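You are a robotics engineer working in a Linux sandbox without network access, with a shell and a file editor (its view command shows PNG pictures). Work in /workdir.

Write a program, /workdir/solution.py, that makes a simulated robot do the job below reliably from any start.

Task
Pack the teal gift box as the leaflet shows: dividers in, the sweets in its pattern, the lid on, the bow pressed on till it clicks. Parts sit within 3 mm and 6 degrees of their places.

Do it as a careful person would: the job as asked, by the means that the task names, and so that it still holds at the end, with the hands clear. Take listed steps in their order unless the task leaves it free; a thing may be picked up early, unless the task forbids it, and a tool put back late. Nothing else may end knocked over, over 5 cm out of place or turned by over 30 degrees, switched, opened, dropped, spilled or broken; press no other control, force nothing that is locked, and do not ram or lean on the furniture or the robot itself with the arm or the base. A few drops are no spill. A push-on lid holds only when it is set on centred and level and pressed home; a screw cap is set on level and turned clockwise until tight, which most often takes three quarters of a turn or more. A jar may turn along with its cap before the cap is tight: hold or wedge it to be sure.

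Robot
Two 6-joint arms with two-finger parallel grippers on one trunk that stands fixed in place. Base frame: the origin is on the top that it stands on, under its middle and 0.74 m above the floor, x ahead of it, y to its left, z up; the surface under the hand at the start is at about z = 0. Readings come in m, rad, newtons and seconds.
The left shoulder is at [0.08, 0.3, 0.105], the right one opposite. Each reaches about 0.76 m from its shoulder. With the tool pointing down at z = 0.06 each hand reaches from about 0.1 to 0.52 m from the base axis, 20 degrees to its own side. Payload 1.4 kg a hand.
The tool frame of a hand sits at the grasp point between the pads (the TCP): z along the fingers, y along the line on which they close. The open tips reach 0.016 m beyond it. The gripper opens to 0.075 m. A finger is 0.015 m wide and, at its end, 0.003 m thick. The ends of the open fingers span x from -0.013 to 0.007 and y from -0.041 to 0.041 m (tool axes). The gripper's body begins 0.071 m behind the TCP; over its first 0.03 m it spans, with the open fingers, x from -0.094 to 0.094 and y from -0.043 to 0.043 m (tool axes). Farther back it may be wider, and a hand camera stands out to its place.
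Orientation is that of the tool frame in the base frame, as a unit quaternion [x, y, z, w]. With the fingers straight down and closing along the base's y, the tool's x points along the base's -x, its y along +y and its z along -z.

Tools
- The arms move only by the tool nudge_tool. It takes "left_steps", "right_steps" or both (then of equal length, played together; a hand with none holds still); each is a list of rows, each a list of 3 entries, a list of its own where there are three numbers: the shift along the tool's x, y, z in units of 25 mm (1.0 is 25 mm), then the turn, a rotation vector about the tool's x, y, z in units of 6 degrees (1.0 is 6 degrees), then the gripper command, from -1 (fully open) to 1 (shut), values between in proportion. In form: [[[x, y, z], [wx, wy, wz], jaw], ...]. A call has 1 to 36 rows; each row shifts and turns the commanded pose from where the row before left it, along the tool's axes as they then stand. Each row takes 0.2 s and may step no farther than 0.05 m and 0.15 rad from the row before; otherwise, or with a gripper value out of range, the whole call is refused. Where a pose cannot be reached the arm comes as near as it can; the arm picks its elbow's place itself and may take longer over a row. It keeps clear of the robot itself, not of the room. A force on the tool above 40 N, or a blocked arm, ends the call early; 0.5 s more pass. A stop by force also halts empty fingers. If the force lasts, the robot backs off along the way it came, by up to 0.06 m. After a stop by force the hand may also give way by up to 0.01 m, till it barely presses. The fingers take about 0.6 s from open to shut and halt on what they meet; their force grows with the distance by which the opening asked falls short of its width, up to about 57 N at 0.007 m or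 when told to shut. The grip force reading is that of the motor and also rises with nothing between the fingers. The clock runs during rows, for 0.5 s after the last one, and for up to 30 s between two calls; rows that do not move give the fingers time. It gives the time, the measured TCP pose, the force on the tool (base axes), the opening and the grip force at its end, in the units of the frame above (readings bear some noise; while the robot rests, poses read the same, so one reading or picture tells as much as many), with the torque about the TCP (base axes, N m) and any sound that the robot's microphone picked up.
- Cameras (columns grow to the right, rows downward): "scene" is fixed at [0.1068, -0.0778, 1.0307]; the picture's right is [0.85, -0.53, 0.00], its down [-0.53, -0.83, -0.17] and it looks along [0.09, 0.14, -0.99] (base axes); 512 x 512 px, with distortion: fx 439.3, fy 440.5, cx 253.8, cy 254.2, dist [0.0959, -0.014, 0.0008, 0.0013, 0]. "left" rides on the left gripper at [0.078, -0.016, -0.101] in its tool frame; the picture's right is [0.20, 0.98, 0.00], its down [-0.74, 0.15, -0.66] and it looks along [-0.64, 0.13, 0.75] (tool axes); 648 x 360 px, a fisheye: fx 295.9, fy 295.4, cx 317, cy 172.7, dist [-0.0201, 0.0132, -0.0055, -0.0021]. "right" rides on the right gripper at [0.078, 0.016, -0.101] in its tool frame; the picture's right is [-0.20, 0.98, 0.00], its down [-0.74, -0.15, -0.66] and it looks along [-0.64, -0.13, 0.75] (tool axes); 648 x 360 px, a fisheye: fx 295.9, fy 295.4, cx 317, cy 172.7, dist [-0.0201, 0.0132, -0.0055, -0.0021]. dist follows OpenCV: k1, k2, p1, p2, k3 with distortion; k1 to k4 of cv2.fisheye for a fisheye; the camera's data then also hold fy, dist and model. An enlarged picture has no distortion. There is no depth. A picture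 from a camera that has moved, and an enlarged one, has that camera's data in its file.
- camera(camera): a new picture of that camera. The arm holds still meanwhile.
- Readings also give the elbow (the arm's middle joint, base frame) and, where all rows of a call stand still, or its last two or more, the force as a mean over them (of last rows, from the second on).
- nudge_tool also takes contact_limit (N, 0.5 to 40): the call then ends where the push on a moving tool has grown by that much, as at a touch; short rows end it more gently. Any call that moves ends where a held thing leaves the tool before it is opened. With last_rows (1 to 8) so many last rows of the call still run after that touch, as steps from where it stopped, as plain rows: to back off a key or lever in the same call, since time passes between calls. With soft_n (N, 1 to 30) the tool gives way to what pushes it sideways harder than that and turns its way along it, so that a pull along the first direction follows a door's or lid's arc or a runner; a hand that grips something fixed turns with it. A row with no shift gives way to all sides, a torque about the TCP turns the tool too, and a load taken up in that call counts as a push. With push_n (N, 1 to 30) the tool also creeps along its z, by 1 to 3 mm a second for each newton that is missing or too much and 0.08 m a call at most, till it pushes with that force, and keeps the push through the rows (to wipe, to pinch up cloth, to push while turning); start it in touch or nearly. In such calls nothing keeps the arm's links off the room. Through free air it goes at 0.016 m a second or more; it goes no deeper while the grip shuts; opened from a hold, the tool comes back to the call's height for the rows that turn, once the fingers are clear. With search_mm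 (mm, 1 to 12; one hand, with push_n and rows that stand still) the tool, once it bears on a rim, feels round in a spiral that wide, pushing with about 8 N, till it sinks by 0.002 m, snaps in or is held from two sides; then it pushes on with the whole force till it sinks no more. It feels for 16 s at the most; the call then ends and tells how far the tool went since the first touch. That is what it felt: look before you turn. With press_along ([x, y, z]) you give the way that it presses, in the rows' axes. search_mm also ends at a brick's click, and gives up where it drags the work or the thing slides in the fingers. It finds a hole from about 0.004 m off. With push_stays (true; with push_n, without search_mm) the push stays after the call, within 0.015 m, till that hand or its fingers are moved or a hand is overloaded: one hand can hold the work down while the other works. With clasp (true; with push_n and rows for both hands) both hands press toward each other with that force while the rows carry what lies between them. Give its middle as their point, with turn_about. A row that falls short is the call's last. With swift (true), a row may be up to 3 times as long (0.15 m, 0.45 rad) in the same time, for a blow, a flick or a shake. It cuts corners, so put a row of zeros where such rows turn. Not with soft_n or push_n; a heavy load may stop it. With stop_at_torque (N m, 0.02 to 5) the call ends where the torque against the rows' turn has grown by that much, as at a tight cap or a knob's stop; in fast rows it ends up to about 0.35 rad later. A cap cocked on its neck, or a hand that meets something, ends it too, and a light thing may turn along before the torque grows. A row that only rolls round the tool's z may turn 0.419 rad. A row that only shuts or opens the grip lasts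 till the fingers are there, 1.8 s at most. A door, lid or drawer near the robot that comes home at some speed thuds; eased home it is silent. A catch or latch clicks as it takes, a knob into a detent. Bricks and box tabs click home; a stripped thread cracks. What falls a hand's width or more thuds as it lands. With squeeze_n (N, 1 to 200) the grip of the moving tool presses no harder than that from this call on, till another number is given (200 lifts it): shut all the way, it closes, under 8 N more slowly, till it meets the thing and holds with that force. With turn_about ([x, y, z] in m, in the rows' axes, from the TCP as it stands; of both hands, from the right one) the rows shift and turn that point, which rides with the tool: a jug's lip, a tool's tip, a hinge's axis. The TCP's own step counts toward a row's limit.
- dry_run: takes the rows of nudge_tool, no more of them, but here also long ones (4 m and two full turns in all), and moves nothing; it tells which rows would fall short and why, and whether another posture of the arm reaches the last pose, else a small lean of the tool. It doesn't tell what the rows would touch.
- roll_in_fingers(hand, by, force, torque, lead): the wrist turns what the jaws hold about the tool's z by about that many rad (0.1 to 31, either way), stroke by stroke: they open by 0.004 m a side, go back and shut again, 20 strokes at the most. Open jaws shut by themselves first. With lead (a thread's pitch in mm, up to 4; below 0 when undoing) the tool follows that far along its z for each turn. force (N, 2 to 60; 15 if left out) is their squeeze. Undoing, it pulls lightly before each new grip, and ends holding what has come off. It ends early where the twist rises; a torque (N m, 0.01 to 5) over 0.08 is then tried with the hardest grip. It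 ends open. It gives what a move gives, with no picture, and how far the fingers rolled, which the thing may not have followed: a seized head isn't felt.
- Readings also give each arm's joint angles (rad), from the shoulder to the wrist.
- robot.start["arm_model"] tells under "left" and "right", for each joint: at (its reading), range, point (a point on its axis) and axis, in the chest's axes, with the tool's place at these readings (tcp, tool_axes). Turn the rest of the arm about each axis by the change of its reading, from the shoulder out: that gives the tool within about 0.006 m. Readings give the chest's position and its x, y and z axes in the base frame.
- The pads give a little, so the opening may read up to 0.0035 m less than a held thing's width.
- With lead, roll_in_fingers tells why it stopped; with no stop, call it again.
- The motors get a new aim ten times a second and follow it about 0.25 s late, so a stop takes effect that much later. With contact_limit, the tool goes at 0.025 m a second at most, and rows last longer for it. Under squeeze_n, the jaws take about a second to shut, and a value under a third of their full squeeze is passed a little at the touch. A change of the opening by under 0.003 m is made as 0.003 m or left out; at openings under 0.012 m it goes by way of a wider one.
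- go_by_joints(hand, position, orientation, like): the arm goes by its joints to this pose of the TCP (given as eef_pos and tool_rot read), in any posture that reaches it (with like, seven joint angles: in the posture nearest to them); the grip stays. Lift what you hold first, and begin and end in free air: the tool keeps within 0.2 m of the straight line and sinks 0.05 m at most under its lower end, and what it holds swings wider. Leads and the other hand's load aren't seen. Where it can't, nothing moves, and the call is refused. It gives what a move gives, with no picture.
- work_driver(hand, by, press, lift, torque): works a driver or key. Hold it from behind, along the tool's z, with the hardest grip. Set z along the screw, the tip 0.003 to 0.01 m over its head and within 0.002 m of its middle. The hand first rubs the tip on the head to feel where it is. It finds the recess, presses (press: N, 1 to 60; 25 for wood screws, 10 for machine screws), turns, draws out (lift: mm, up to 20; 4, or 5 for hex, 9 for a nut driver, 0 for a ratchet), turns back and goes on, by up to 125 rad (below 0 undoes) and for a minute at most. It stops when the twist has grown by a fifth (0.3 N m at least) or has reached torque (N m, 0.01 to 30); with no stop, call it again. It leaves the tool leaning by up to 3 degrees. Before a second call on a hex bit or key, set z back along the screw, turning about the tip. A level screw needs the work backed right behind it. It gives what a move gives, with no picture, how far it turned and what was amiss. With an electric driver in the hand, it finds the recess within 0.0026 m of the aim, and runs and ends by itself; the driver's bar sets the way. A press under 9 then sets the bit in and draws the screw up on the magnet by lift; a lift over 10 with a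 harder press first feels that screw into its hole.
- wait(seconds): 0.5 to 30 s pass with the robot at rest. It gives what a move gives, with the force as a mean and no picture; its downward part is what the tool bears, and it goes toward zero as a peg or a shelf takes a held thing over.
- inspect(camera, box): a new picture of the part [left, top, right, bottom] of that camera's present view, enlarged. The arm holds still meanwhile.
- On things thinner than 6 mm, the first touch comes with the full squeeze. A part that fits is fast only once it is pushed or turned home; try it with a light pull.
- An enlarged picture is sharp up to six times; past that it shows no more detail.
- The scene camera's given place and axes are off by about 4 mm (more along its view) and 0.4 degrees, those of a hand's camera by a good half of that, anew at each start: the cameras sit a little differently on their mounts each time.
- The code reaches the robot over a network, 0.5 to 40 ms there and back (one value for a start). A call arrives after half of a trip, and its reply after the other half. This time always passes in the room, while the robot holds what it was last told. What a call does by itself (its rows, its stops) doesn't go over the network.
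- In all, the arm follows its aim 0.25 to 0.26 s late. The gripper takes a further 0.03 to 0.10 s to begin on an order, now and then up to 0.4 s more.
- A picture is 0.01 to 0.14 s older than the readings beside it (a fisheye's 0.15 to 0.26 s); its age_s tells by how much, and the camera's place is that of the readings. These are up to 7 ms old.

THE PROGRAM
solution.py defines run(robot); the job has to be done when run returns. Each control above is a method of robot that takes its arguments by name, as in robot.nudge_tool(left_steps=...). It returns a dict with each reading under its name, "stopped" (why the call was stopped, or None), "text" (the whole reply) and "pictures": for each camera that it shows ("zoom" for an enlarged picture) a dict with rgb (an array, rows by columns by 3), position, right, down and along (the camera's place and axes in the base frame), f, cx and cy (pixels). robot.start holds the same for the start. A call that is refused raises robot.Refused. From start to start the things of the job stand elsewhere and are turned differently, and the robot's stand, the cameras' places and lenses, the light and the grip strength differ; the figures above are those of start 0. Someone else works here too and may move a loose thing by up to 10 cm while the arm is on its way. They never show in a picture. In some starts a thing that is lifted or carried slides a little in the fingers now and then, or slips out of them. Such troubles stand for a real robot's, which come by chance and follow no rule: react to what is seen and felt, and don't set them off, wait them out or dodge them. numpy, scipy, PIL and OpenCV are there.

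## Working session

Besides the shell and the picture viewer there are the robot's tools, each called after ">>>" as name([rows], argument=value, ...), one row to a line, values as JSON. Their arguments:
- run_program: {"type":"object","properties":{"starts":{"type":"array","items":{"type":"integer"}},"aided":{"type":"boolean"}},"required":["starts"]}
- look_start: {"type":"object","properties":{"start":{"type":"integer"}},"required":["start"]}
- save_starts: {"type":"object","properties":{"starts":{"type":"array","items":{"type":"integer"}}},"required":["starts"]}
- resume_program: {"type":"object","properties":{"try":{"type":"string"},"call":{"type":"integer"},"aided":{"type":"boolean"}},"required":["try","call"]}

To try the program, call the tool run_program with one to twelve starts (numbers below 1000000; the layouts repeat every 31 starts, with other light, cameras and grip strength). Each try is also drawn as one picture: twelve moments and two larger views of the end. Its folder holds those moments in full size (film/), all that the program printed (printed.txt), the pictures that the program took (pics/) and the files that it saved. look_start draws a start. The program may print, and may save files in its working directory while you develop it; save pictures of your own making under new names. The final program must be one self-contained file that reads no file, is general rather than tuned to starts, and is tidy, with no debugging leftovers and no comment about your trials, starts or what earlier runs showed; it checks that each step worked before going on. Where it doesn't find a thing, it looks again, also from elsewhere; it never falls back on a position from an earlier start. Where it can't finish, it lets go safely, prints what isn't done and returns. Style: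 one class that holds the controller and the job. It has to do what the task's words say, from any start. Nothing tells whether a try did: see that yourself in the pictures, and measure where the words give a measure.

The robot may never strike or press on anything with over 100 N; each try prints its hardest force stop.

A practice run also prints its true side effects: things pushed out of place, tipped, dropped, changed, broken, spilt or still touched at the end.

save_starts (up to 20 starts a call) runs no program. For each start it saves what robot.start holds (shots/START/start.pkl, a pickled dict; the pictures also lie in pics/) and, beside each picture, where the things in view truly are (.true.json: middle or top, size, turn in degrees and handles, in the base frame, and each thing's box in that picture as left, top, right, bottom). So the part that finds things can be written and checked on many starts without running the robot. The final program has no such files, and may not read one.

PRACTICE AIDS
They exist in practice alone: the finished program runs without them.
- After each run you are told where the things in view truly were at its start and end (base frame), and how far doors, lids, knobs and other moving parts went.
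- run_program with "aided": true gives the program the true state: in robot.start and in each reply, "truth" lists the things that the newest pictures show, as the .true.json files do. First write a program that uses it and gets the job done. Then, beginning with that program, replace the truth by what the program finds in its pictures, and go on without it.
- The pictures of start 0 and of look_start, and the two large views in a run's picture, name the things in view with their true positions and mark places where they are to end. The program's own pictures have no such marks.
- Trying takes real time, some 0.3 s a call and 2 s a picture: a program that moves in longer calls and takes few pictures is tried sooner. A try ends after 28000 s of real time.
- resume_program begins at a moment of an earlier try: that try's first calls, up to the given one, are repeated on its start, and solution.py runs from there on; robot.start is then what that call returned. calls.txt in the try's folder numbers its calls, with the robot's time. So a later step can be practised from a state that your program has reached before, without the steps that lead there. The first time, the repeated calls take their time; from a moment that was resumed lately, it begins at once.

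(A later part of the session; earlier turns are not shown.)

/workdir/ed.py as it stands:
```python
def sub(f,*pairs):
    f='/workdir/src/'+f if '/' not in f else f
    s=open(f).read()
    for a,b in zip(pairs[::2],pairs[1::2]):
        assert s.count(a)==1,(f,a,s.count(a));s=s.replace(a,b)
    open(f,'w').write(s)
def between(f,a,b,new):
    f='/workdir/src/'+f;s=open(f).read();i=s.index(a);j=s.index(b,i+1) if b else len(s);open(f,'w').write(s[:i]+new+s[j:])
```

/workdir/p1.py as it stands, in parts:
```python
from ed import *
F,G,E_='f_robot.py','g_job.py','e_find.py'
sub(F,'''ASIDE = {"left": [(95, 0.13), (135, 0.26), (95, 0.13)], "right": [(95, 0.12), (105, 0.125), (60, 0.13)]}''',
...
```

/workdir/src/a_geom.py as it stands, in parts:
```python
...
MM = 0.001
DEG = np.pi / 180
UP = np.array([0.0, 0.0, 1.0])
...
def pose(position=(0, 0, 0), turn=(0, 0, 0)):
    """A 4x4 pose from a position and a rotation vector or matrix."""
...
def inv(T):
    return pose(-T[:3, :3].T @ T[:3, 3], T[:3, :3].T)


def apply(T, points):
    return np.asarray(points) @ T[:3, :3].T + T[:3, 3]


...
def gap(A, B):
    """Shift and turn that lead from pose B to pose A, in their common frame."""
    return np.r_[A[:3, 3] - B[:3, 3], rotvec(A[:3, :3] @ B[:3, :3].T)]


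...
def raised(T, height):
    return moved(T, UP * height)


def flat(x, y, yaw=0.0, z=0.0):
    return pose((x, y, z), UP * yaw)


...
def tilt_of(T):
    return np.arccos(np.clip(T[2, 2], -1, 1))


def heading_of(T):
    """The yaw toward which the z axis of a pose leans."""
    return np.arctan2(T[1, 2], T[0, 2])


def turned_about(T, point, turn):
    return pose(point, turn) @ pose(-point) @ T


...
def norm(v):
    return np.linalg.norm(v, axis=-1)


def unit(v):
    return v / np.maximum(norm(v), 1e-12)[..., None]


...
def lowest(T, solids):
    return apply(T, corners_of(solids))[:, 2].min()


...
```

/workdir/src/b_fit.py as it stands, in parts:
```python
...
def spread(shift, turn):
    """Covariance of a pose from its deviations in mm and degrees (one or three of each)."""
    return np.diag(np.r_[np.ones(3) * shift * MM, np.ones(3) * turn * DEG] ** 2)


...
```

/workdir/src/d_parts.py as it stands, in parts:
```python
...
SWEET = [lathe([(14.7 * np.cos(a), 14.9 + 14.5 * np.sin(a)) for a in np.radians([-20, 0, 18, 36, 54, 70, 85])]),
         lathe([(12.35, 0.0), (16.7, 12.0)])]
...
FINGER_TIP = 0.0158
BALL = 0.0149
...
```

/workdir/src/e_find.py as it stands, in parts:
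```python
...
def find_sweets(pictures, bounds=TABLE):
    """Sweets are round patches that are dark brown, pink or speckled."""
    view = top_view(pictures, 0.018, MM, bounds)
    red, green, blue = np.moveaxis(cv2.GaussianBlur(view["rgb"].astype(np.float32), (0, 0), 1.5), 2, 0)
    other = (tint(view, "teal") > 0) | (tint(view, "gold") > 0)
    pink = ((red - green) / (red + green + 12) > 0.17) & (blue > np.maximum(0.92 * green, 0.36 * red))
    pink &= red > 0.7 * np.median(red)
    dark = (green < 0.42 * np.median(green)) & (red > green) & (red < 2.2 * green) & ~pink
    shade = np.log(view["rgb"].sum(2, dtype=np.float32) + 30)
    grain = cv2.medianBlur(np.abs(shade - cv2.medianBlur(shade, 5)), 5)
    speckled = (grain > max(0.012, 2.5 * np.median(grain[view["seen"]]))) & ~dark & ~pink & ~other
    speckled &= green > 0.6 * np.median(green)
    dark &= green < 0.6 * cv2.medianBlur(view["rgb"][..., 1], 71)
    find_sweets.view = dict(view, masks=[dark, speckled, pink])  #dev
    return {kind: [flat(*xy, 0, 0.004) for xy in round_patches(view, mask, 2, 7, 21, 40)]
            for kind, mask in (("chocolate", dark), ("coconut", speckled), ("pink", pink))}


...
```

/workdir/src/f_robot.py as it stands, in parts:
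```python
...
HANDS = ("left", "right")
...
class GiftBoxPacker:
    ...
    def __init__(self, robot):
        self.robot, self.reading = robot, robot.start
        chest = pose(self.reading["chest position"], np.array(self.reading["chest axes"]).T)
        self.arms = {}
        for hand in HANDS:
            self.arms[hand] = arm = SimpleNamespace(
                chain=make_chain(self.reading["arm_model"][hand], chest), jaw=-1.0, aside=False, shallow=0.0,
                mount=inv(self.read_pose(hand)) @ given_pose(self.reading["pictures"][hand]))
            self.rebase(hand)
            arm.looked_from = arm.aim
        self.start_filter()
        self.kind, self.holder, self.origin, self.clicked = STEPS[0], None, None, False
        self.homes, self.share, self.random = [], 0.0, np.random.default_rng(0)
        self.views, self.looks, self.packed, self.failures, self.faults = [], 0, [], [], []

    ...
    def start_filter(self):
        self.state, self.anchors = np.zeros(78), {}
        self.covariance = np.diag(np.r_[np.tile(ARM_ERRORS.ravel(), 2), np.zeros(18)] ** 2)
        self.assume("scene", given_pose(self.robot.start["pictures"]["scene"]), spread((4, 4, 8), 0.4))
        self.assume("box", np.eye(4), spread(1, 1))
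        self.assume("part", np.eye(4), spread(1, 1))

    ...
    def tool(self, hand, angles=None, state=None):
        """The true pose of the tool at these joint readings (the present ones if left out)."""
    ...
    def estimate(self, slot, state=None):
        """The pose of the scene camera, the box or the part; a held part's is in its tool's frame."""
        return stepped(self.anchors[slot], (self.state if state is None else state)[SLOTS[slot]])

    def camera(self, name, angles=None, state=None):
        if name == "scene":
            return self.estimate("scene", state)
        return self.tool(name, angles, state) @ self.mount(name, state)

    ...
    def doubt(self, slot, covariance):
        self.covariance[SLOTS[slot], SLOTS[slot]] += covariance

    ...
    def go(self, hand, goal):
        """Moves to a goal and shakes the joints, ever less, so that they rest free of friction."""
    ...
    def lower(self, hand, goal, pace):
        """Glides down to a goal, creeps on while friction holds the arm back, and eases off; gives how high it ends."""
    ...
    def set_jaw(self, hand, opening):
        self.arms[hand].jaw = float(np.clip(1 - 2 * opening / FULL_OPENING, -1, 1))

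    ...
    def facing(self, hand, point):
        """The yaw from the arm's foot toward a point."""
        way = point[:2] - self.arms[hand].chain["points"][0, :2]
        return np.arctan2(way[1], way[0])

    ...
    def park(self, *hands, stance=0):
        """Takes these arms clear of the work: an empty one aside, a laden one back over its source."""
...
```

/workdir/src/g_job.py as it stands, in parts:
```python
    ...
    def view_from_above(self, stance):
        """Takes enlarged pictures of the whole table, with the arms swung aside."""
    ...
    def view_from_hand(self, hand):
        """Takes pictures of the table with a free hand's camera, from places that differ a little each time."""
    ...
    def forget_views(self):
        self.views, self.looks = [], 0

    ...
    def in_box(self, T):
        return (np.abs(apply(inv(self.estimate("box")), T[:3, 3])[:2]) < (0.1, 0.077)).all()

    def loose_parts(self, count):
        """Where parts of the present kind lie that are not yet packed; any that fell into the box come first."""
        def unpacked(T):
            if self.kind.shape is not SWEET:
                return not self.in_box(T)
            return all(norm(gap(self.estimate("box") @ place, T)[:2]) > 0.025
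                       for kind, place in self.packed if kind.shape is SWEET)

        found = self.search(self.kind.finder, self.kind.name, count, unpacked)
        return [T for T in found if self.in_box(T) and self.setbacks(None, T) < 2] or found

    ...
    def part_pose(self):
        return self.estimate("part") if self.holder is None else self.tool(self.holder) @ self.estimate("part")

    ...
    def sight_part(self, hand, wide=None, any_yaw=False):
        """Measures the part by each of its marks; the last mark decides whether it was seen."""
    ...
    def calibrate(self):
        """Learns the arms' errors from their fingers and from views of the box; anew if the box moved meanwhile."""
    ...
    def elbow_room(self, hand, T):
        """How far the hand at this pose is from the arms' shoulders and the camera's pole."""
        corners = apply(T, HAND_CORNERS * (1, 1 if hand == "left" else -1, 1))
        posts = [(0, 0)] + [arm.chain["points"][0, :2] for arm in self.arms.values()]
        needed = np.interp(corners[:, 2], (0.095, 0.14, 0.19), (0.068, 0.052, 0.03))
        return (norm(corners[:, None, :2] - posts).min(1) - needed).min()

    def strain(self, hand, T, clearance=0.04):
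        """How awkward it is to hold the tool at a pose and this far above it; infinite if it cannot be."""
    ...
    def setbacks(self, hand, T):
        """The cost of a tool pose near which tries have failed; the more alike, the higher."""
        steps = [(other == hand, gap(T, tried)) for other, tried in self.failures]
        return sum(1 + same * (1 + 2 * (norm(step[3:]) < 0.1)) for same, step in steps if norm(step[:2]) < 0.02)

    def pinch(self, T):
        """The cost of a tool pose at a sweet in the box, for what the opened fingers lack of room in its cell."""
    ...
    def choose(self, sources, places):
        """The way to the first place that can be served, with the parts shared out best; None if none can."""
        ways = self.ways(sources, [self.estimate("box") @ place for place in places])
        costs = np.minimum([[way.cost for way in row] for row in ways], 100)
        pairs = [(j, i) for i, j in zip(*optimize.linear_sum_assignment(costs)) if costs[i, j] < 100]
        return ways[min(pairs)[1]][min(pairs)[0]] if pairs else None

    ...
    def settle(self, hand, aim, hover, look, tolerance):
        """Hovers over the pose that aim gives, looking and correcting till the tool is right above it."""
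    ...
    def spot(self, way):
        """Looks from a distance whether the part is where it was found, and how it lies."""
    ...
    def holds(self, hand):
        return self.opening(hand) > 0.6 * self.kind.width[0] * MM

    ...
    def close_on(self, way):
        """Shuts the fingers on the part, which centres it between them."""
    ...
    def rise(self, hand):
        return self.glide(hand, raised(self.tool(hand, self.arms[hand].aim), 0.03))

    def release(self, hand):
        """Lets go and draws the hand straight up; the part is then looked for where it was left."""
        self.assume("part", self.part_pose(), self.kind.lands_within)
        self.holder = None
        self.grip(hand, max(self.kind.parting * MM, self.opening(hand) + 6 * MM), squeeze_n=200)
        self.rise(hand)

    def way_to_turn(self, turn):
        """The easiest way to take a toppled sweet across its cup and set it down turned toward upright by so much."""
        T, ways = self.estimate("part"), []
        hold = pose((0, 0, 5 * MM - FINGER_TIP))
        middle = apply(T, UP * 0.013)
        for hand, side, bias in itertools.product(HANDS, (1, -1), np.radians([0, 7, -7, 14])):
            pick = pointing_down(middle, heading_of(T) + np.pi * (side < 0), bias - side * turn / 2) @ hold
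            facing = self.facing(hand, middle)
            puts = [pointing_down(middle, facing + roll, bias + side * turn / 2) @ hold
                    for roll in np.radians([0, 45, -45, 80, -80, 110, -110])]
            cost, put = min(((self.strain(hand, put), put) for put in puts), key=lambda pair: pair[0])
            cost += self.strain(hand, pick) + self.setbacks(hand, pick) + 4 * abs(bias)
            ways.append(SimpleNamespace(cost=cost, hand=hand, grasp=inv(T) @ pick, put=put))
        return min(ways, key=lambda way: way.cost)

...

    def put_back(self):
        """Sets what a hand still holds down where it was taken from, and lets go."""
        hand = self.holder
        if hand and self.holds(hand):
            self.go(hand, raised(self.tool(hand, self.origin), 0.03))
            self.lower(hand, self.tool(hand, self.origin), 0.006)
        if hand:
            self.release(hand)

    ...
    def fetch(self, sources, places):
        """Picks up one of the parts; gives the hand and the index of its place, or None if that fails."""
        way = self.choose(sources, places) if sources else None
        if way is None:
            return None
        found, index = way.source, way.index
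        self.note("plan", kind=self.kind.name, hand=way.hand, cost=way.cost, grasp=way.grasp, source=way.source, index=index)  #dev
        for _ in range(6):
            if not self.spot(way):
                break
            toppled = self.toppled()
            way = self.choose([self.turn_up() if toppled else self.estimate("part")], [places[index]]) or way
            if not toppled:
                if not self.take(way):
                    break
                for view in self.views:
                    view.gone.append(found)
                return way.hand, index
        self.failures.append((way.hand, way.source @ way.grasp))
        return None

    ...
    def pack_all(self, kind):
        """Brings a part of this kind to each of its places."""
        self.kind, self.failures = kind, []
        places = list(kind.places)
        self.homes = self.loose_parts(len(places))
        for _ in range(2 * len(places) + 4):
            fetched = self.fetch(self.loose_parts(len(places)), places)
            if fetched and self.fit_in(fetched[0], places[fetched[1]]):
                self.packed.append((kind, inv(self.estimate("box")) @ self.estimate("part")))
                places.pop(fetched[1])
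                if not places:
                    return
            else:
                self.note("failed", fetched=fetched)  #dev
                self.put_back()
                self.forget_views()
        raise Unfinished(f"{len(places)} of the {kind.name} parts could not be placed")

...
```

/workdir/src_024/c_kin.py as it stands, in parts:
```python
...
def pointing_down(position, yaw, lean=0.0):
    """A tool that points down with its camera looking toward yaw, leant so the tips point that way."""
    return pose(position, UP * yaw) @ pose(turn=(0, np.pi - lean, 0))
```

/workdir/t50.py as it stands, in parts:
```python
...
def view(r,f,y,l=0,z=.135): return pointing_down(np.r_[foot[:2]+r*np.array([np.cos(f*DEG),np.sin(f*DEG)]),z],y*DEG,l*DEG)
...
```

View /workdir/v/a.jpg

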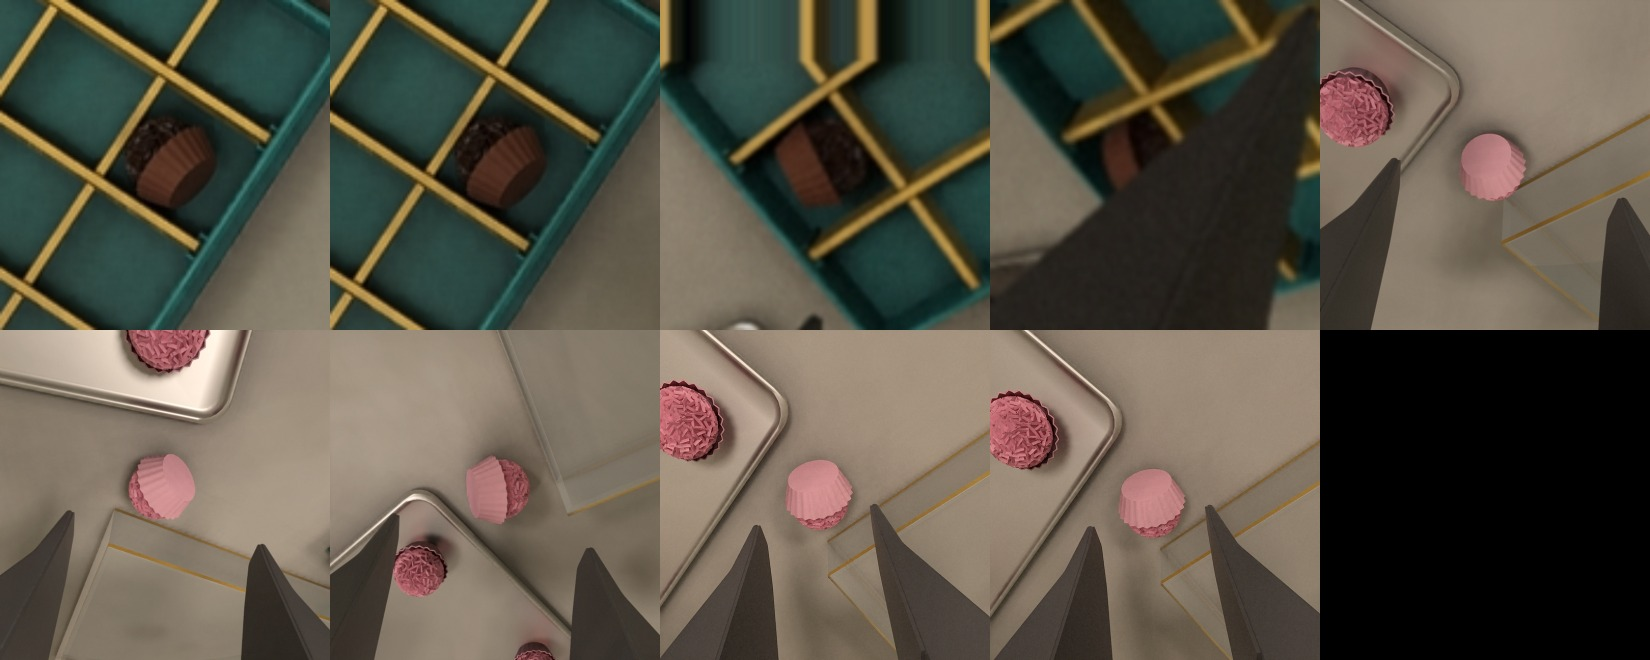

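```bash
cd /workdir; cat > t.py <<'E'
from ed import *
sub('e_find.py','''    dark &= green < 0.6 * cv2.medianBlur(view["rgb"][..., 1], 71)
''','''    around = cv2.medianBlur(view["rgb"], 71)
    dark &= (green < 0.6 * around[..., 1]) | (around[..., 1] > 1.2 * around[..., 0])
''')
sub('g_job.py','''        """Where parts of the present kind lie that are not yet packed; any that fell into the box come first."""
        def unpacked(T):
            if self.kind.shape is not SWEET:
''','''        """Where parts of the present kind lie that are not yet packed; any that fell into the box come first.

        What is found at the robot's own feet, or where two close looks showed nothing, is no part.
        """
        def unpacked(T):
            if norm(self.posts - T[:2, 3]).min() < 0.075 or sum(norm(gap(T, M)[:2]) < 0.02 for M in self.mirages) > 1:
                return False
            if self.kind.shape is not SWEET:
''','''        posts = [(0, 0)] + [arm.chain["points"][0, :2] for arm in self.arms.values()]
''','','corners[:, None, :2] - posts','corners[:, None, :2] - self.posts',
'''        return sum(1 + same * (1 + 2 * (norm(step[3:]) < 0.1)) for same, step in steps if norm(step[:2]) < 0.02)
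''','''        return sum(1 + same * (1 + 2 * (norm(step[3:]) < 0.1)) + 2 * (abs(T[:3, 1] @ across) > 0.98)
                   for same, step, across in steps if norm(step[:2]) < 0.02)
''','[(other == hand, gap(T, tried)) for other','[(other == hand, gap(T, tried), tried[:3, 1]) for other',
'self.in_box(T) and self.setbacks(None, T) < 2]','self.in_box(T) and self.setbacks(None, T) < 4]',
'''            if not self.spot(way):
                break
''','''            if not self.spot(way):
                self.mirages.append(way.source)
                break
''','self.kind, self.failures = kind, []','self.kind, self.failures, self.mirages = kind, [], []',
'self.choose([self.turn_up() if toppled else self.estimate("part")], [places[index]]) or way',
'self.choose([self.turn_up(vacant) if toppled else self.estimate("part")], [places[index]]) or way',
'''        found, index = way.source, way.index
''','''        found, index = way.source, way.index
        vacant = max(self.homes or sources, key=lambda home: min(norm(gap(home, T)[:2]) for T in sources))
''')
between('g_job.py','    def way_to_turn(','    def put_back','''    def way_to_turn(self, turn, vacant):
        """The easiest way to take a toppled sweet across its cup and set it down turned toward upright by so much.

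        Where the fingers have no room for that, they take it from another side and only bring it to the vacant spot.
        """
        T, ways = self.estimate("part"), []
        hold, here = pose((0, 0, 5 * MM - FINGER_TIP)), flat(*apply(T, UP * 0.013)[:2], 0, lowest(T, SWEET))
        grips = [(90 - 90 * side, bias * DEG, side * turn) for side in (1, -1) for bias in (0, 7, -7, 14)]
        grips += [(yaw + back, 0, 0) for yaw in (45, 90, 135) for back in (0, 180)]
        for hand, (yaw, bias, swing) in itertools.product(HANDS, grips):
            pick = pointing_down(apply(T, UP * 0.013), heading_of(T) + yaw * DEG, bias - swing / 2) @ hold
            toll = self.strain(hand, pick) + self.setbacks(hand, pick) + self.pinch(pick) + 4 * abs(bias) + 1.8 * (not swing)
            grounds = [vacant] + [here] * (swing != 0 and not self.in_box(T))
            for ground, roll in itertools.product(grounds, np.radians([0, 45, -45, 80, -80, 110, -110])):
                middle = apply(ground, UP * 0.016)
                put = pointing_down(middle, self.facing(hand, middle) + roll, bias + swing / 2) @ hold
                ways.append(SimpleNamespace(cost=toll + (toll < np.inf and self.strain(hand, put)), hand=hand,
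                                            grasp=inv(T) @ pick, put=put, ground=ground[2, 3], turn=abs(swing)))
        return min(ways, key=lambda way: way.cost)

    def turn_up(self, vacant):
        """Turns a toppled sweet toward upright, and gives the pose at which to look for it next.

        The wrist cannot lean far enough to do that in one go: a sweet that lies on its ball
        is laid on the side of its cup, and from there it is set on its base.
        """
        tilt, ground = tilt_of(self.estimate("part")), lowest(self.estimate("part"), SWEET)
        way = self.way_to_turn(tilt - (75 if tilt > 90 * DEG else 14) * DEG, vacant)
        hand = way.hand
        self.note("turn", hand=way.hand, cost=way.cost, turn=way.turn / DEG, tilt=tilt / DEG, heading=heading_of(self.estimate("part")) / DEG, ground=ground * 1e3, put=way.put[:3, 3] * 1e3)  #dev

        def aim():
            return self.estimate("part") @ way.grasp

        self.set_jaw(hand, (38 if self.in_box(aim()) else self.kind.opening) * MM)
        if way.cost == np.inf or not self.settle(hand, aim, 32, lambda: self.sight_part(hand), 2.0):
            self.failures.append((hand, aim()))
        elif self.lower(hand, aim(), 0.006) > 5 * MM:
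            self.failures.append((hand, aim()))
            self.rise(hand)
        else:
            self.close_on(way)
            self.doubt("part", spread(1, (8, 8, 0)))
            if self.rise(hand) and self.go(hand, raised(way.put, 0.025)) and self.holds(hand):
                self.sight_part(hand)
                T, ground = self.part_pose(), way.ground
                self.note("turned", tilt=tilt_of(T) / DEG, held=self.estimate("part") @ way.grasp)  #dev
                rest = unit(np.cross(T[:3, 2], UP)) * np.clip(tilt_of(T) - tilt + way.turn, -8 * DEG, 8 * DEG)
                self.go(hand, turned_about(self.tool(hand), apply(T, UP * BALL), rest))
                self.lower(hand, raised(self.tool(hand), ground - lowest(self.part_pose(), SWEET) - 2 * MM), 0.004)
                self.note("set", tilt=tilt_of(self.part_pose()) / DEG, over=(lowest(self.part_pose(), SWEET) - ground) * 1e3)  #dev
            else:
                self.failures.append((hand, self.tool(hand, self.origin)))
            self.release(hand)
        return flat(*apply(self.estimate("part"), UP * BALL)[:2], 0, ground)

''')
sub('f_robot.py','''        self.start_filter()
        self.kind,''','''        self.posts = np.array([(0, 0)] + [arm.chain["points"][0, :2] for arm in self.arms.values()])
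        self.start_filter()
        self.kind,''','self.homes, self.share, self.random = [], 0.0, np.random.default_rng(0)','self.homes, self.mirages, self.share, self.random = [], [], 0.0, np.random.default_rng(0)')
E
python t.py
cat > e15.py <<'E'


def experiment(p):
    """survey: every look, every finder"""
    p.calibrate();p.forget_views()
    p.view_from_above(0);p.view_from_above(1)
    for h in HANDS: p.view_from_hand(h)
    p.park(*HANDS)
    for v in p.views:
        for q in v.pictures:
            q.pop('maps',None)
            if v.name=='scene': q['camera']=p.camera('scene')
    pickle.dump([(v.name,[dict(id=q['id'],camera=q['camera'],hidden=cv2.imencode('.png',q['hidden'])[1]) for q in v.pictures]) for v in p.views],open('views.pkl','wb'))
E
python build.py e15.py
```

```text
1834 lines
```

>>> run_program(starts=[143,142,145,138,148,126,144,121], aided=true)

```text
start 143: the program ran to its end; ended at 210 s after 96 calls; force stops 0; side effects: none; picture: runs/031_start143/film.png
truly, at the start (base frame, m): teal gift box middle [0.246, 0.337, 0.013], turned 89.0 degrees; long divider middle [0.212, 0.617, 0.017], turned -108.0 degrees; long divider middle [0.245, 0.606, 0.017], turned -108.0 degrees; short divider middle [0.278, 0.596, 0.017], turned -108.0 degrees; short divider middle [0.312, 0.585, 0.017], turned -108.0 degrees; short divider middle [0.345, 0.574, 0.017], turned -108.0 degrees; chocolate sweet middle [0.138, 0.137, 0.019], turned -84.0 degrees; chocolate sweet middle [0.144, 0.077, 0.019], turned -47.0 degrees; chocolate sweet middle [0.15, 0.018, 0.019], turned -10.0 degrees; chocolate sweet middle [0.156, -0.042, 0.019], turned 27.0 degrees; coconut sweet middle [0.198, 0.143, 0.019], turned -47.0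 degrees; coconut sweet middle [0.204, 0.083, 0.019], turned -10.0 degrees; coconut sweet middle [0.21, 0.024, 0.019], turned 27.0 degrees; coconut sweet middle [0.216, -0.036, 0.019], turned 64.0 degrees; pink sweet middle [0.258, 0.149, 0.019], turned -10.0 degrees; pink sweet middle [0.264, 0.089, 0.019], turned 27.0 degrees
truly, at the end (base frame, m): teal gift box middle [0.246, 0.337, 0.013], turned 89.0 degrees; long divider middle [0.212, 0.617, 0.017], turned -108.0 degrees; long divider middle [0.245, 0.606, 0.017], turned -108.0 degrees; short divider middle [0.278, 0.596, 0.017], turned -108.0 degrees; short divider middle [0.312, 0.585, 0.017], turned -108.0 degrees; short divider middle [0.345, 0.574, 0.017], turned -108.0 degrees; chocolate sweet middle [0.138, 0.137, 0.019], turned -84.0 degrees; chocolate sweet middle [0.144, 0.077, 0.019], turned -47.0 degrees; chocolate sweet middle [0.15, 0.018, 0.019], turned -10.0 degrees; chocolate sweet middle [0.156, -0.042, 0.019], turned 27.0 degrees; coconut sweet middle [0.198, 0.143, 0.019], turned -47.0 degrees; coconut sweet middle [0.204, 0.083, 0.019], turned -10.0 degrees; coconut sweet middle [0.21, 0.024, 0.019], turned 27.0 degrees; coconut sweet middle [0.216, -0.036, 0.019], turned 64.0 degrees; pink sweet middle [0.258, 0.149, 0.019], turned -10.0 degrees; pink sweet middle [0.264, 0.089, 0.019], turned 27.0 degrees
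real 211 s cpu 8

start 142: the program ran to its end; ended at 219 s after 100 calls; force stops 0; side effects: none; picture: runs/031_start142/film.png
truly, at the start (base frame, m): teal gift box middle [0.238, 0.276, 0.013], turned -172.0 degrees; long divider middle [0.097, 0.547, 0.017], turned -95.0 degrees; long divider middle [0.132, 0.544, 0.017], turned -95.0 degrees; short divider middle [0.166, 0.541, 0.017], turned -95.0 degrees; short divider middle [0.201, 0.539, 0.017], turned -95.0 degrees; short divider middle [0.236, 0.536, 0.017], turned -95.0 degrees; chocolate sweet middle [0.281, 0.053, 0.019], turned -71.0 degrees; chocolate sweet middle [0.3, -0.004, 0.019], turned -34.0 degrees; chocolate sweet middle [0.32, -0.061, 0.019], turned 3.0 degrees; chocolate sweet middle [0.339, -0.117, 0.019], turned 40.0 degrees; coconut sweet middle [0.337, 0.072, 0.019], turned -34.0 degrees; coconut sweet middle [0.357, 0.016, 0.019], turned 3.0 degrees; coconut sweet middle [0.376, -0.041, 0.019], turned 40.0 degrees; coconut sweet middle [0.396, -0.098, 0.019], turned 77.0 degrees; pink sweet middle [0.394, 0.092, 0.019], turned 3.0 degrees; pink sweet middle [0.414, 0.035, 0.019], turned 40.0 degrees
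truly, at the end (base frame, m): teal gift box middle [0.238, 0.276, 0.013], turned -172.0 degrees; long divider middle [0.097, 0.547, 0.017], turned -95.0 degrees; long divider middle [0.132, 0.544, 0.017], turned -95.0 degrees; short divider middle [0.166, 0.541, 0.017], turned -95.0 degrees; short divider middle [0.201, 0.539, 0.017], turned -95.0 degrees; short divider middle [0.236, 0.536, 0.017], turned -95.0 degrees; chocolate sweet middle [0.281, 0.053, 0.019], turned -71.0 degrees; chocolate sweet middle [0.3, -0.004, 0.019], turned -34.0 degrees; chocolate sweet middle [0.32, -0.061, 0.019], turned 3.0 degrees; chocolate sweet middle [0.339, -0.117, 0.019], turned 40.0 degrees; coconut sweet middle [0.337, 0.072, 0.019], turned -34.0 degrees; coconut sweet middle [0.357, 0.016, 0.019], turned 3.0 degrees; coconut sweet middle [0.376, -0.041, 0.019], turned 40.0 degrees; coconut sweet middle [0.396, -0.098, 0.019], turned 77.0 degrees; pink sweet middle [0.394, 0.092, 0.019], turned 3.0 degrees; pink sweet middle [0.414, 0.035, 0.019], turned 40.0 degrees
real 219 s cpu 9

start 145: the program ran to its end; ended at 229 s after 102 calls; force stops 0; side effects: none; picture: runs/031_start145/film.png
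truly, at the start (base frame, m): teal gift box middle [0.162, -0.065, 0.013], turned 98.0 degrees; long divider middle [0.179, 0.202, 0.017], turned -80.0 degrees; long divider middle [0.213, 0.208, 0.017], turned -80.0 degrees; short divider middle [0.248, 0.214, 0.017], turned -80.0 degrees; short divider middle [0.282, 0.221, 0.017], turned -80.0 degrees; short divider middle [0.317, 0.227, 0.017], turned -80.0 degrees; chocolate sweet middle [0.305, -0.236, 0.019], turned -109.0 degrees; chocolate sweet middle [0.286, -0.293, 0.019], turned -72.0 degrees; chocolate sweet middle [0.267, -0.35, 0.019], turned -35.0 degrees; chocolate sweet middle [0.247, -0.407, 0.019], turned 2.0 degrees; coconut sweet middle [0.362, -0.255, 0.019], turned -72.0 degrees; coconut sweet middle [0.343, -0.312, 0.019], turned -35.0 degrees; coconut sweet middle [0.323, -0.369, 0.019], turned 2.0 degrees; coconut sweet middle [0.304, -0.426, 0.019], turned 39.0 degrees; pink sweet middle [0.419, -0.274, 0.019], turned -35.0 degrees; pink sweet middle [0.399, -0.331, 0.019], turned 2.0 degrees
truly, at the end (base frame, m): teal gift box middle [0.162, -0.065, 0.013], turned 98.0 degrees; long divider middle [0.179, 0.202, 0.017], turned -80.0 degrees; long divider middle [0.213, 0.208, 0.017], turned -80.0 degrees; short divider middle [0.248, 0.214, 0.017], turned -80.0 degrees; short divider middle [0.282, 0.221, 0.017], turned -80.0 degrees; short divider middle [0.317, 0.227, 0.017], turned -80.0 degrees; chocolate sweet middle [0.305, -0.236, 0.019], turned -109.0 degrees; chocolate sweet middle [0.286, -0.293, 0.019], turned -72.0 degrees; chocolate sweet middle [0.267, -0.35, 0.019], turned -35.0 degrees; chocolate sweet middle [0.247, -0.407, 0.019], turned 2.0 degrees; coconut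 sweet middle [0.362, -0.255, 0.019], turned -72.0 degrees; coconut sweet middle [0.343, -0.312, 0.019], turned -35.0 degrees; coconut sweet middle [0.323, -0.369, 0.019], turned 2.0 degrees; coconut sweet middle [0.304, -0.426, 0.019], turned 39.0 degrees; pink sweet middle [0.419, -0.274, 0.019], turned -35.0 degrees; pink sweet middle [0.399, -0.331, 0.019], turned 2.0 degrees
real 225 s cpu 8

start 138: the program ran to its end; ended at 227 s after 104 calls; force stops 0; side effects: none; picture: runs/031_start138/film.png
truly, at the start (base frame, m): teal gift box middle [0.279, 0.274, 0.013], turned -92.0 degrees; long divider middle [0.117, 0.506, 0.017], turned -90.0 degrees; long divider middle [0.152, 0.506, 0.017], turned -90.0 degrees; short divider middle [0.187, 0.506, 0.017], turned -90.0 degrees; short divider middle [0.222, 0.506, 0.017], turned -90.0 degrees; short divider middle [0.257, 0.506, 0.017], turned -90.0 degrees; chocolate sweet middle [0.186, 0.093, 0.019], turned -95.0 degrees; chocolate sweet middle [0.181, 0.033, 0.019], turned -58.0 degrees; chocolate sweet middle [0.175, -0.026, 0.019], turned -21.0 degrees; chocolate sweet middle [0.17, -0.086, 0.019], turned 16.0 degrees; coconut sweet middle [0.246, 0.088, 0.019], turned -58.0 degrees; coconut sweet middle [0.24, 0.028, 0.019], turned -21.0 degrees; coconut sweet middle [0.235, -0.032, 0.019], turned 16.0 degrees; coconut sweet middle [0.23, -0.092, 0.019], turned 53.0 degrees; pink sweet middle [0.305, 0.082, 0.019], turned -21.0 degrees; pink sweet middle [0.3, 0.023, 0.019], turned 16.0 degrees
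truly, at the end (base frame, m): teal gift box middle [0.279, 0.274, 0.013], turned -92.0 degrees; long divider middle [0.117, 0.506, 0.017], turned -90.0 degrees; long divider middle [0.152, 0.506, 0.017], turned -90.0 degrees; short divider middle [0.187, 0.506, 0.017], turned -90.0 degrees; short divider middle [0.222, 0.506, 0.017], turned -90.0 degrees; short divider middle [0.257, 0.506, 0.017], turned -90.0 degrees; chocolate sweet middle [0.186, 0.093, 0.019], turned -95.0 degrees; chocolate sweet middle [0.181, 0.033, 0.019], turned -58.0 degrees; chocolate sweet middle [0.175, -0.026, 0.019], turned -21.0 degrees; chocolate sweet middle [0.17, -0.086, 0.019], turned 16.0 degrees; coconut sweet middle [0.246, 0.088, 0.019], turned -58.0 degrees; coconut sweet middle [0.24, 0.028, 0.019], turned -21.0 degrees; coconut sweet middle [0.235, -0.032, 0.019], turned 16.0 degrees; coconut sweet middle [0.23, -0.092, 0.019], turned 53.0 degrees; pink sweet middle [0.305, 0.082, 0.019], turned -21.0 degrees; pink sweet middle [0.3, 0.023, 0.019], turned 16.0 degrees
real 230 s cpu 9

start 148: the program ran to its end; ended at 226 s after 101 calls; force stops 0; side effects: none; picture: runs/031_start148/film.png
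truly, at the start (base frame, m): teal gift box middle [0.223, 0.212, 0.013], turned 99.0 degrees; long divider middle [0.123, 0.469, 0.017], turned -86.0 degrees; long divider middle [0.158, 0.472, 0.017], turned -86.0 degrees; short divider middle [0.193, 0.475, 0.017], turned -86.0 degrees; short divider middle [0.228, 0.477, 0.017], turned -86.0 degrees; short divider middle [0.262, 0.48, 0.017], turned -86.0 degrees; chocolate sweet middle [0.32, -0.001, 0.019], turned -85.0 degrees; chocolate sweet middle [0.326, -0.061, 0.019], turned -48.0 degrees; chocolate sweet middle [0.332, -0.121, 0.019], turned -11.0 degrees; chocolate sweet middle [0.337, -0.18, 0.019], turned 26.0 degrees; coconut sweet middle [0.38, 0.005, 0.019], turned -48.0 degrees; coconut sweet middle [0.386, -0.055, 0.019], turned -11.0 degrees; coconut sweet middle [0.391, -0.115, 0.019], turned 26.0 degrees; coconut sweet middle [0.397, -0.175, 0.019], turned 63.0 degrees; pink sweet middle [0.44, 0.01, 0.019], turned -11.0 degrees; pink sweet middle [0.445, -0.049, 0.019], turned 26.0 degrees
truly, at the end (base frame, m): teal gift box middle [0.223, 0.212, 0.013], turned 99.0 degrees; long divider middle [0.123, 0.469, 0.017], turned -86.0 degrees; long divider middle [0.158, 0.472, 0.017], turned -86.0 degrees; short divider middle [0.193, 0.475, 0.017], turned -86.0 degrees; short divider middle [0.228, 0.477, 0.017], turned -86.0 degrees; short divider middle [0.262, 0.48, 0.017], turned -86.0 degrees; chocolate sweet middle [0.32, -0.001, 0.019], turned -85.0 degrees; chocolate sweet middle [0.326, -0.061, 0.019], turned -48.0 degrees; chocolate sweet middle [0.332, -0.121, 0.019], turned -11.0 degrees; chocolate sweet middle [0.337, -0.18, 0.019], turned 26.0 degrees; coconut sweet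 middle [0.38, 0.005, 0.019], turned -48.0 degrees; coconut sweet middle [0.386, -0.055, 0.019], turned -11.0 degrees; coconut sweet middle [0.391, -0.115, 0.019], turned 26.0 degrees; coconut sweet middle [0.397, -0.175, 0.019], turned 63.0 degrees; pink sweet middle [0.44, 0.01, 0.019], turned -11.0 degrees; pink sweet middle [0.445, -0.049, 0.019], turned 26.0 degrees
real 222 s cpu 8

start 126: the program ran to its end; ended at 514 s after 232 calls; force stops 0; side effects: none; picture: runs/031_start126/film.png
truly, at the start (base frame, m): teal gift box middle [0.213, 0.071, 0.013], turned -168.0 degrees; long divider middle [0.32, 0.321, 0.017], turned -87.0 degrees; long divider middle [0.355, 0.323, 0.017], turned -87.0 degrees; short divider middle [0.39, 0.325, 0.017], turned -87.0 degrees; short divider middle [0.424, 0.327, 0.017], turned -87.0 degrees; short divider middle [0.459, 0.329, 0.017], turned -87.0 degrees; chocolate sweet middle [0.314, -0.169, 0.019], turned -80.0 degrees; chocolate sweet middle [0.324, -0.228, 0.019], turned -43.0 degrees; chocolate sweet middle [0.335, -0.287, 0.019], turned -6.0 degrees; chocolate sweet middle [0.345, -0.346, 0.019], turned 31.0 degrees; coconut sweet middle [0.373, -0.159, 0.019], turned -43.0 degrees; coconut sweet middle [0.384, -0.218, 0.019], turned -6.0 degrees; coconut sweet middle [0.394, -0.277, 0.019], turned 31.0 degrees; coconut sweet middle [0.404, -0.336, 0.019], turned 68.0 degrees; pink sweet middle [0.432, -0.148, 0.019], turned -6.0 degrees; pink sweet middle [0.443, -0.208, 0.019], turned 31.0 degrees
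truly, at the end (base frame, m): teal gift box middle [0.213, 0.071, 0.013], turned -168.0 degrees; long divider middle [0.32, 0.321, 0.017], turned -87.0 degrees; long divider middle [0.355, 0.323, 0.017], turned -87.0 degrees; short divider middle [0.39, 0.325, 0.017], turned -87.0 degrees; short divider middle [0.424, 0.327, 0.017], turned -87.0 degrees; short divider middle [0.459, 0.329, 0.017], turned -87.0 degrees; chocolate sweet middle [0.314, -0.169, 0.019], turned -80.0 degrees; chocolate sweet middle [0.324, -0.228, 0.019], turned -43.0 degrees; chocolate sweet middle [0.335, -0.287, 0.019], turned -6.0 degrees; chocolate sweet middle [0.345, -0.346, 0.019], turned 31.0 degrees; coconut sweet middle [0.373, -0.159, 0.019], turned -43.0 degrees; coconut sweet middle [0.384, -0.218, 0.019], turned -6.0 degrees; coconut sweet middle [0.394, -0.277, 0.019], turned 31.0 degrees; coconut sweet middle [0.404, -0.336, 0.019], turned 68.0 degrees; pink sweet middle [0.432, -0.148, 0.019], turned -6.0 degrees; pink sweet middle [0.443, -0.208, 0.019], turned 31.0 degrees
real 485 s cpu 23

start 144: the program ran to its end; ended at 239 s after 104 calls; force stops 0; side effects: none; picture: runs/031_start144/film.png
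truly, at the start (base frame, m): teal gift box middle [0.256, 0.162, 0.013], turned 169.0 degrees; long divider middle [0.282, 0.365, 0.017], turned -81.0 degrees; long divider middle [0.317, 0.37, 0.017], turned -81.0 degrees; short divider middle [0.351, 0.375, 0.017], turned -81.0 degrees; short divider middle [0.386, 0.38, 0.017], turned -81.0 degrees; short divider middle [0.42, 0.386, 0.017], turned -81.0 degrees; chocolate sweet middle [0.173, -0.121, 0.019], turned -72.0 degrees; chocolate sweet middle [0.191, -0.178, 0.019], turned -35.0 degrees; chocolate sweet middle [0.21, -0.235, 0.019], turned 2.0 degrees; chocolate sweet middle [0.228, -0.292, 0.019], turned 39.0 degrees; coconut sweet middle [0.23, -0.102, 0.019], turned -35.0 degrees; coconut sweet middle [0.248, -0.159, 0.019], turned 2.0 degrees; coconut sweet middle [0.267, -0.217, 0.019], turned 39.0 degrees; coconut sweet middle [0.285, -0.274, 0.019], turned 76.0 degrees; pink sweet middle [0.287, -0.084, 0.019], turned 2.0 degrees; pink sweet middle [0.306, -0.141, 0.019], turned 39.0 degrees
truly, at the end (base frame, m): teal gift box middle [0.256, 0.162, 0.013], turned 169.0 degrees; long divider middle [0.282, 0.365, 0.017], turned -81.0 degrees; long divider middle [0.317, 0.37, 0.017], turned -81.0 degrees; short divider middle [0.351, 0.375, 0.017], turned -81.0 degrees; short divider middle [0.386, 0.38, 0.017], turned -81.0 degrees; short divider middle [0.42, 0.386, 0.017], turned -81.0 degrees; chocolate sweet middle [0.173, -0.121, 0.019], turned -72.0 degrees; chocolate sweet middle [0.191, -0.178, 0.019], turned -35.0 degrees; chocolate sweet middle [0.21, -0.235, 0.019], turned 2.0 degrees; chocolate sweet middle [0.228, -0.292, 0.019], turned 39.0 degrees; coconut sweet middle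 [0.23, -0.102, 0.019], turned -35.0 degrees; coconut sweet middle [0.248, -0.159, 0.019], turned 2.0 degrees; coconut sweet middle [0.267, -0.217, 0.019], turned 39.0 degrees; coconut sweet middle [0.285, -0.274, 0.019], turned 76.0 degrees; pink sweet middle [0.287, -0.084, 0.019], turned 2.0 degrees; pink sweet middle [0.306, -0.141, 0.019], turned 39.0 degrees
real 239 s cpu 9

start 121: the program ran to its end; ended at 209 s after 90 calls; force stops 0; side effects: none; picture: runs/031_start121/film.png
truly, at the start (base frame, m): teal gift box middle [0.256, -0.059, 0.013], turned -2.0 degrees; long divider middle [0.157, 0.196, 0.017], turned -112.0 degrees; long divider middle [0.19, 0.183, 0.017], turned -112.0 degrees; short divider middle [0.222, 0.17, 0.017], turned -112.0 degrees; short divider middle [0.255, 0.157, 0.017], turned -112.0 degrees; short divider middle [0.287, 0.144, 0.017], turned -112.0 degrees; chocolate sweet middle [0.191, -0.296, 0.019], turned -85.0 degrees; chocolate sweet middle [0.195, -0.356, 0.019], turned -48.0 degrees; chocolate sweet middle [0.2, -0.416, 0.019], turned -11.0 degrees; chocolate sweet middle [0.205, -0.475, 0.019], turned 26.0 degrees; coconut sweet middle [0.25, -0.291, 0.019], turned -48.0 degrees; coconut sweet middle [0.255, -0.351, 0.019], turned -11.0 degrees; coconut sweet middle [0.26, -0.411, 0.019], turned 26.0 degrees; coconut sweet middle [0.265, -0.47, 0.019], turned 63.0 degrees; pink sweet middle [0.31, -0.286, 0.019], turned -11.0 degrees; pink sweet middle [0.315, -0.346, 0.019], turned 26.0 degrees
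truly, at the end (base frame, m): teal gift box middle [0.256, -0.059, 0.013], turned -2.0 degrees; long divider middle [0.157, 0.196, 0.017], turned -112.0 degrees; long divider middle [0.19, 0.183, 0.017], turned -112.0 degrees; short divider middle [0.222, 0.17, 0.017], turned -112.0 degrees; short divider middle [0.255, 0.157, 0.017], turned -112.0 degrees; short divider middle [0.287, 0.144, 0.017], turned -112.0 degrees; chocolate sweet middle [0.191, -0.296, 0.019], turned -85.0 degrees; chocolate sweet middle [0.195, -0.356, 0.019], turned -48.0 degrees; chocolate sweet middle [0.2, -0.416, 0.019], turned -11.0 degrees; chocolate sweet middle [0.205, -0.475, 0.019], turned 26.0 degrees; coconut sweet middle [0.25, -0.291, 0.019], turned -48.0 degrees; coconut sweet middle [0.255, -0.351, 0.019], turned -11.0 degrees; coconut sweet middle [0.26, -0.411, 0.019], turned 26.0 degrees; coconut sweet middle [0.265, -0.47, 0.019], turned 63.0 degrees; pink sweet middle [0.31, -0.286, 0.019], turned -11.0 degrees; pink sweet middle [0.315, -0.346, 0.019], turned 26.0 degrees
real 197 s cpu 8
```

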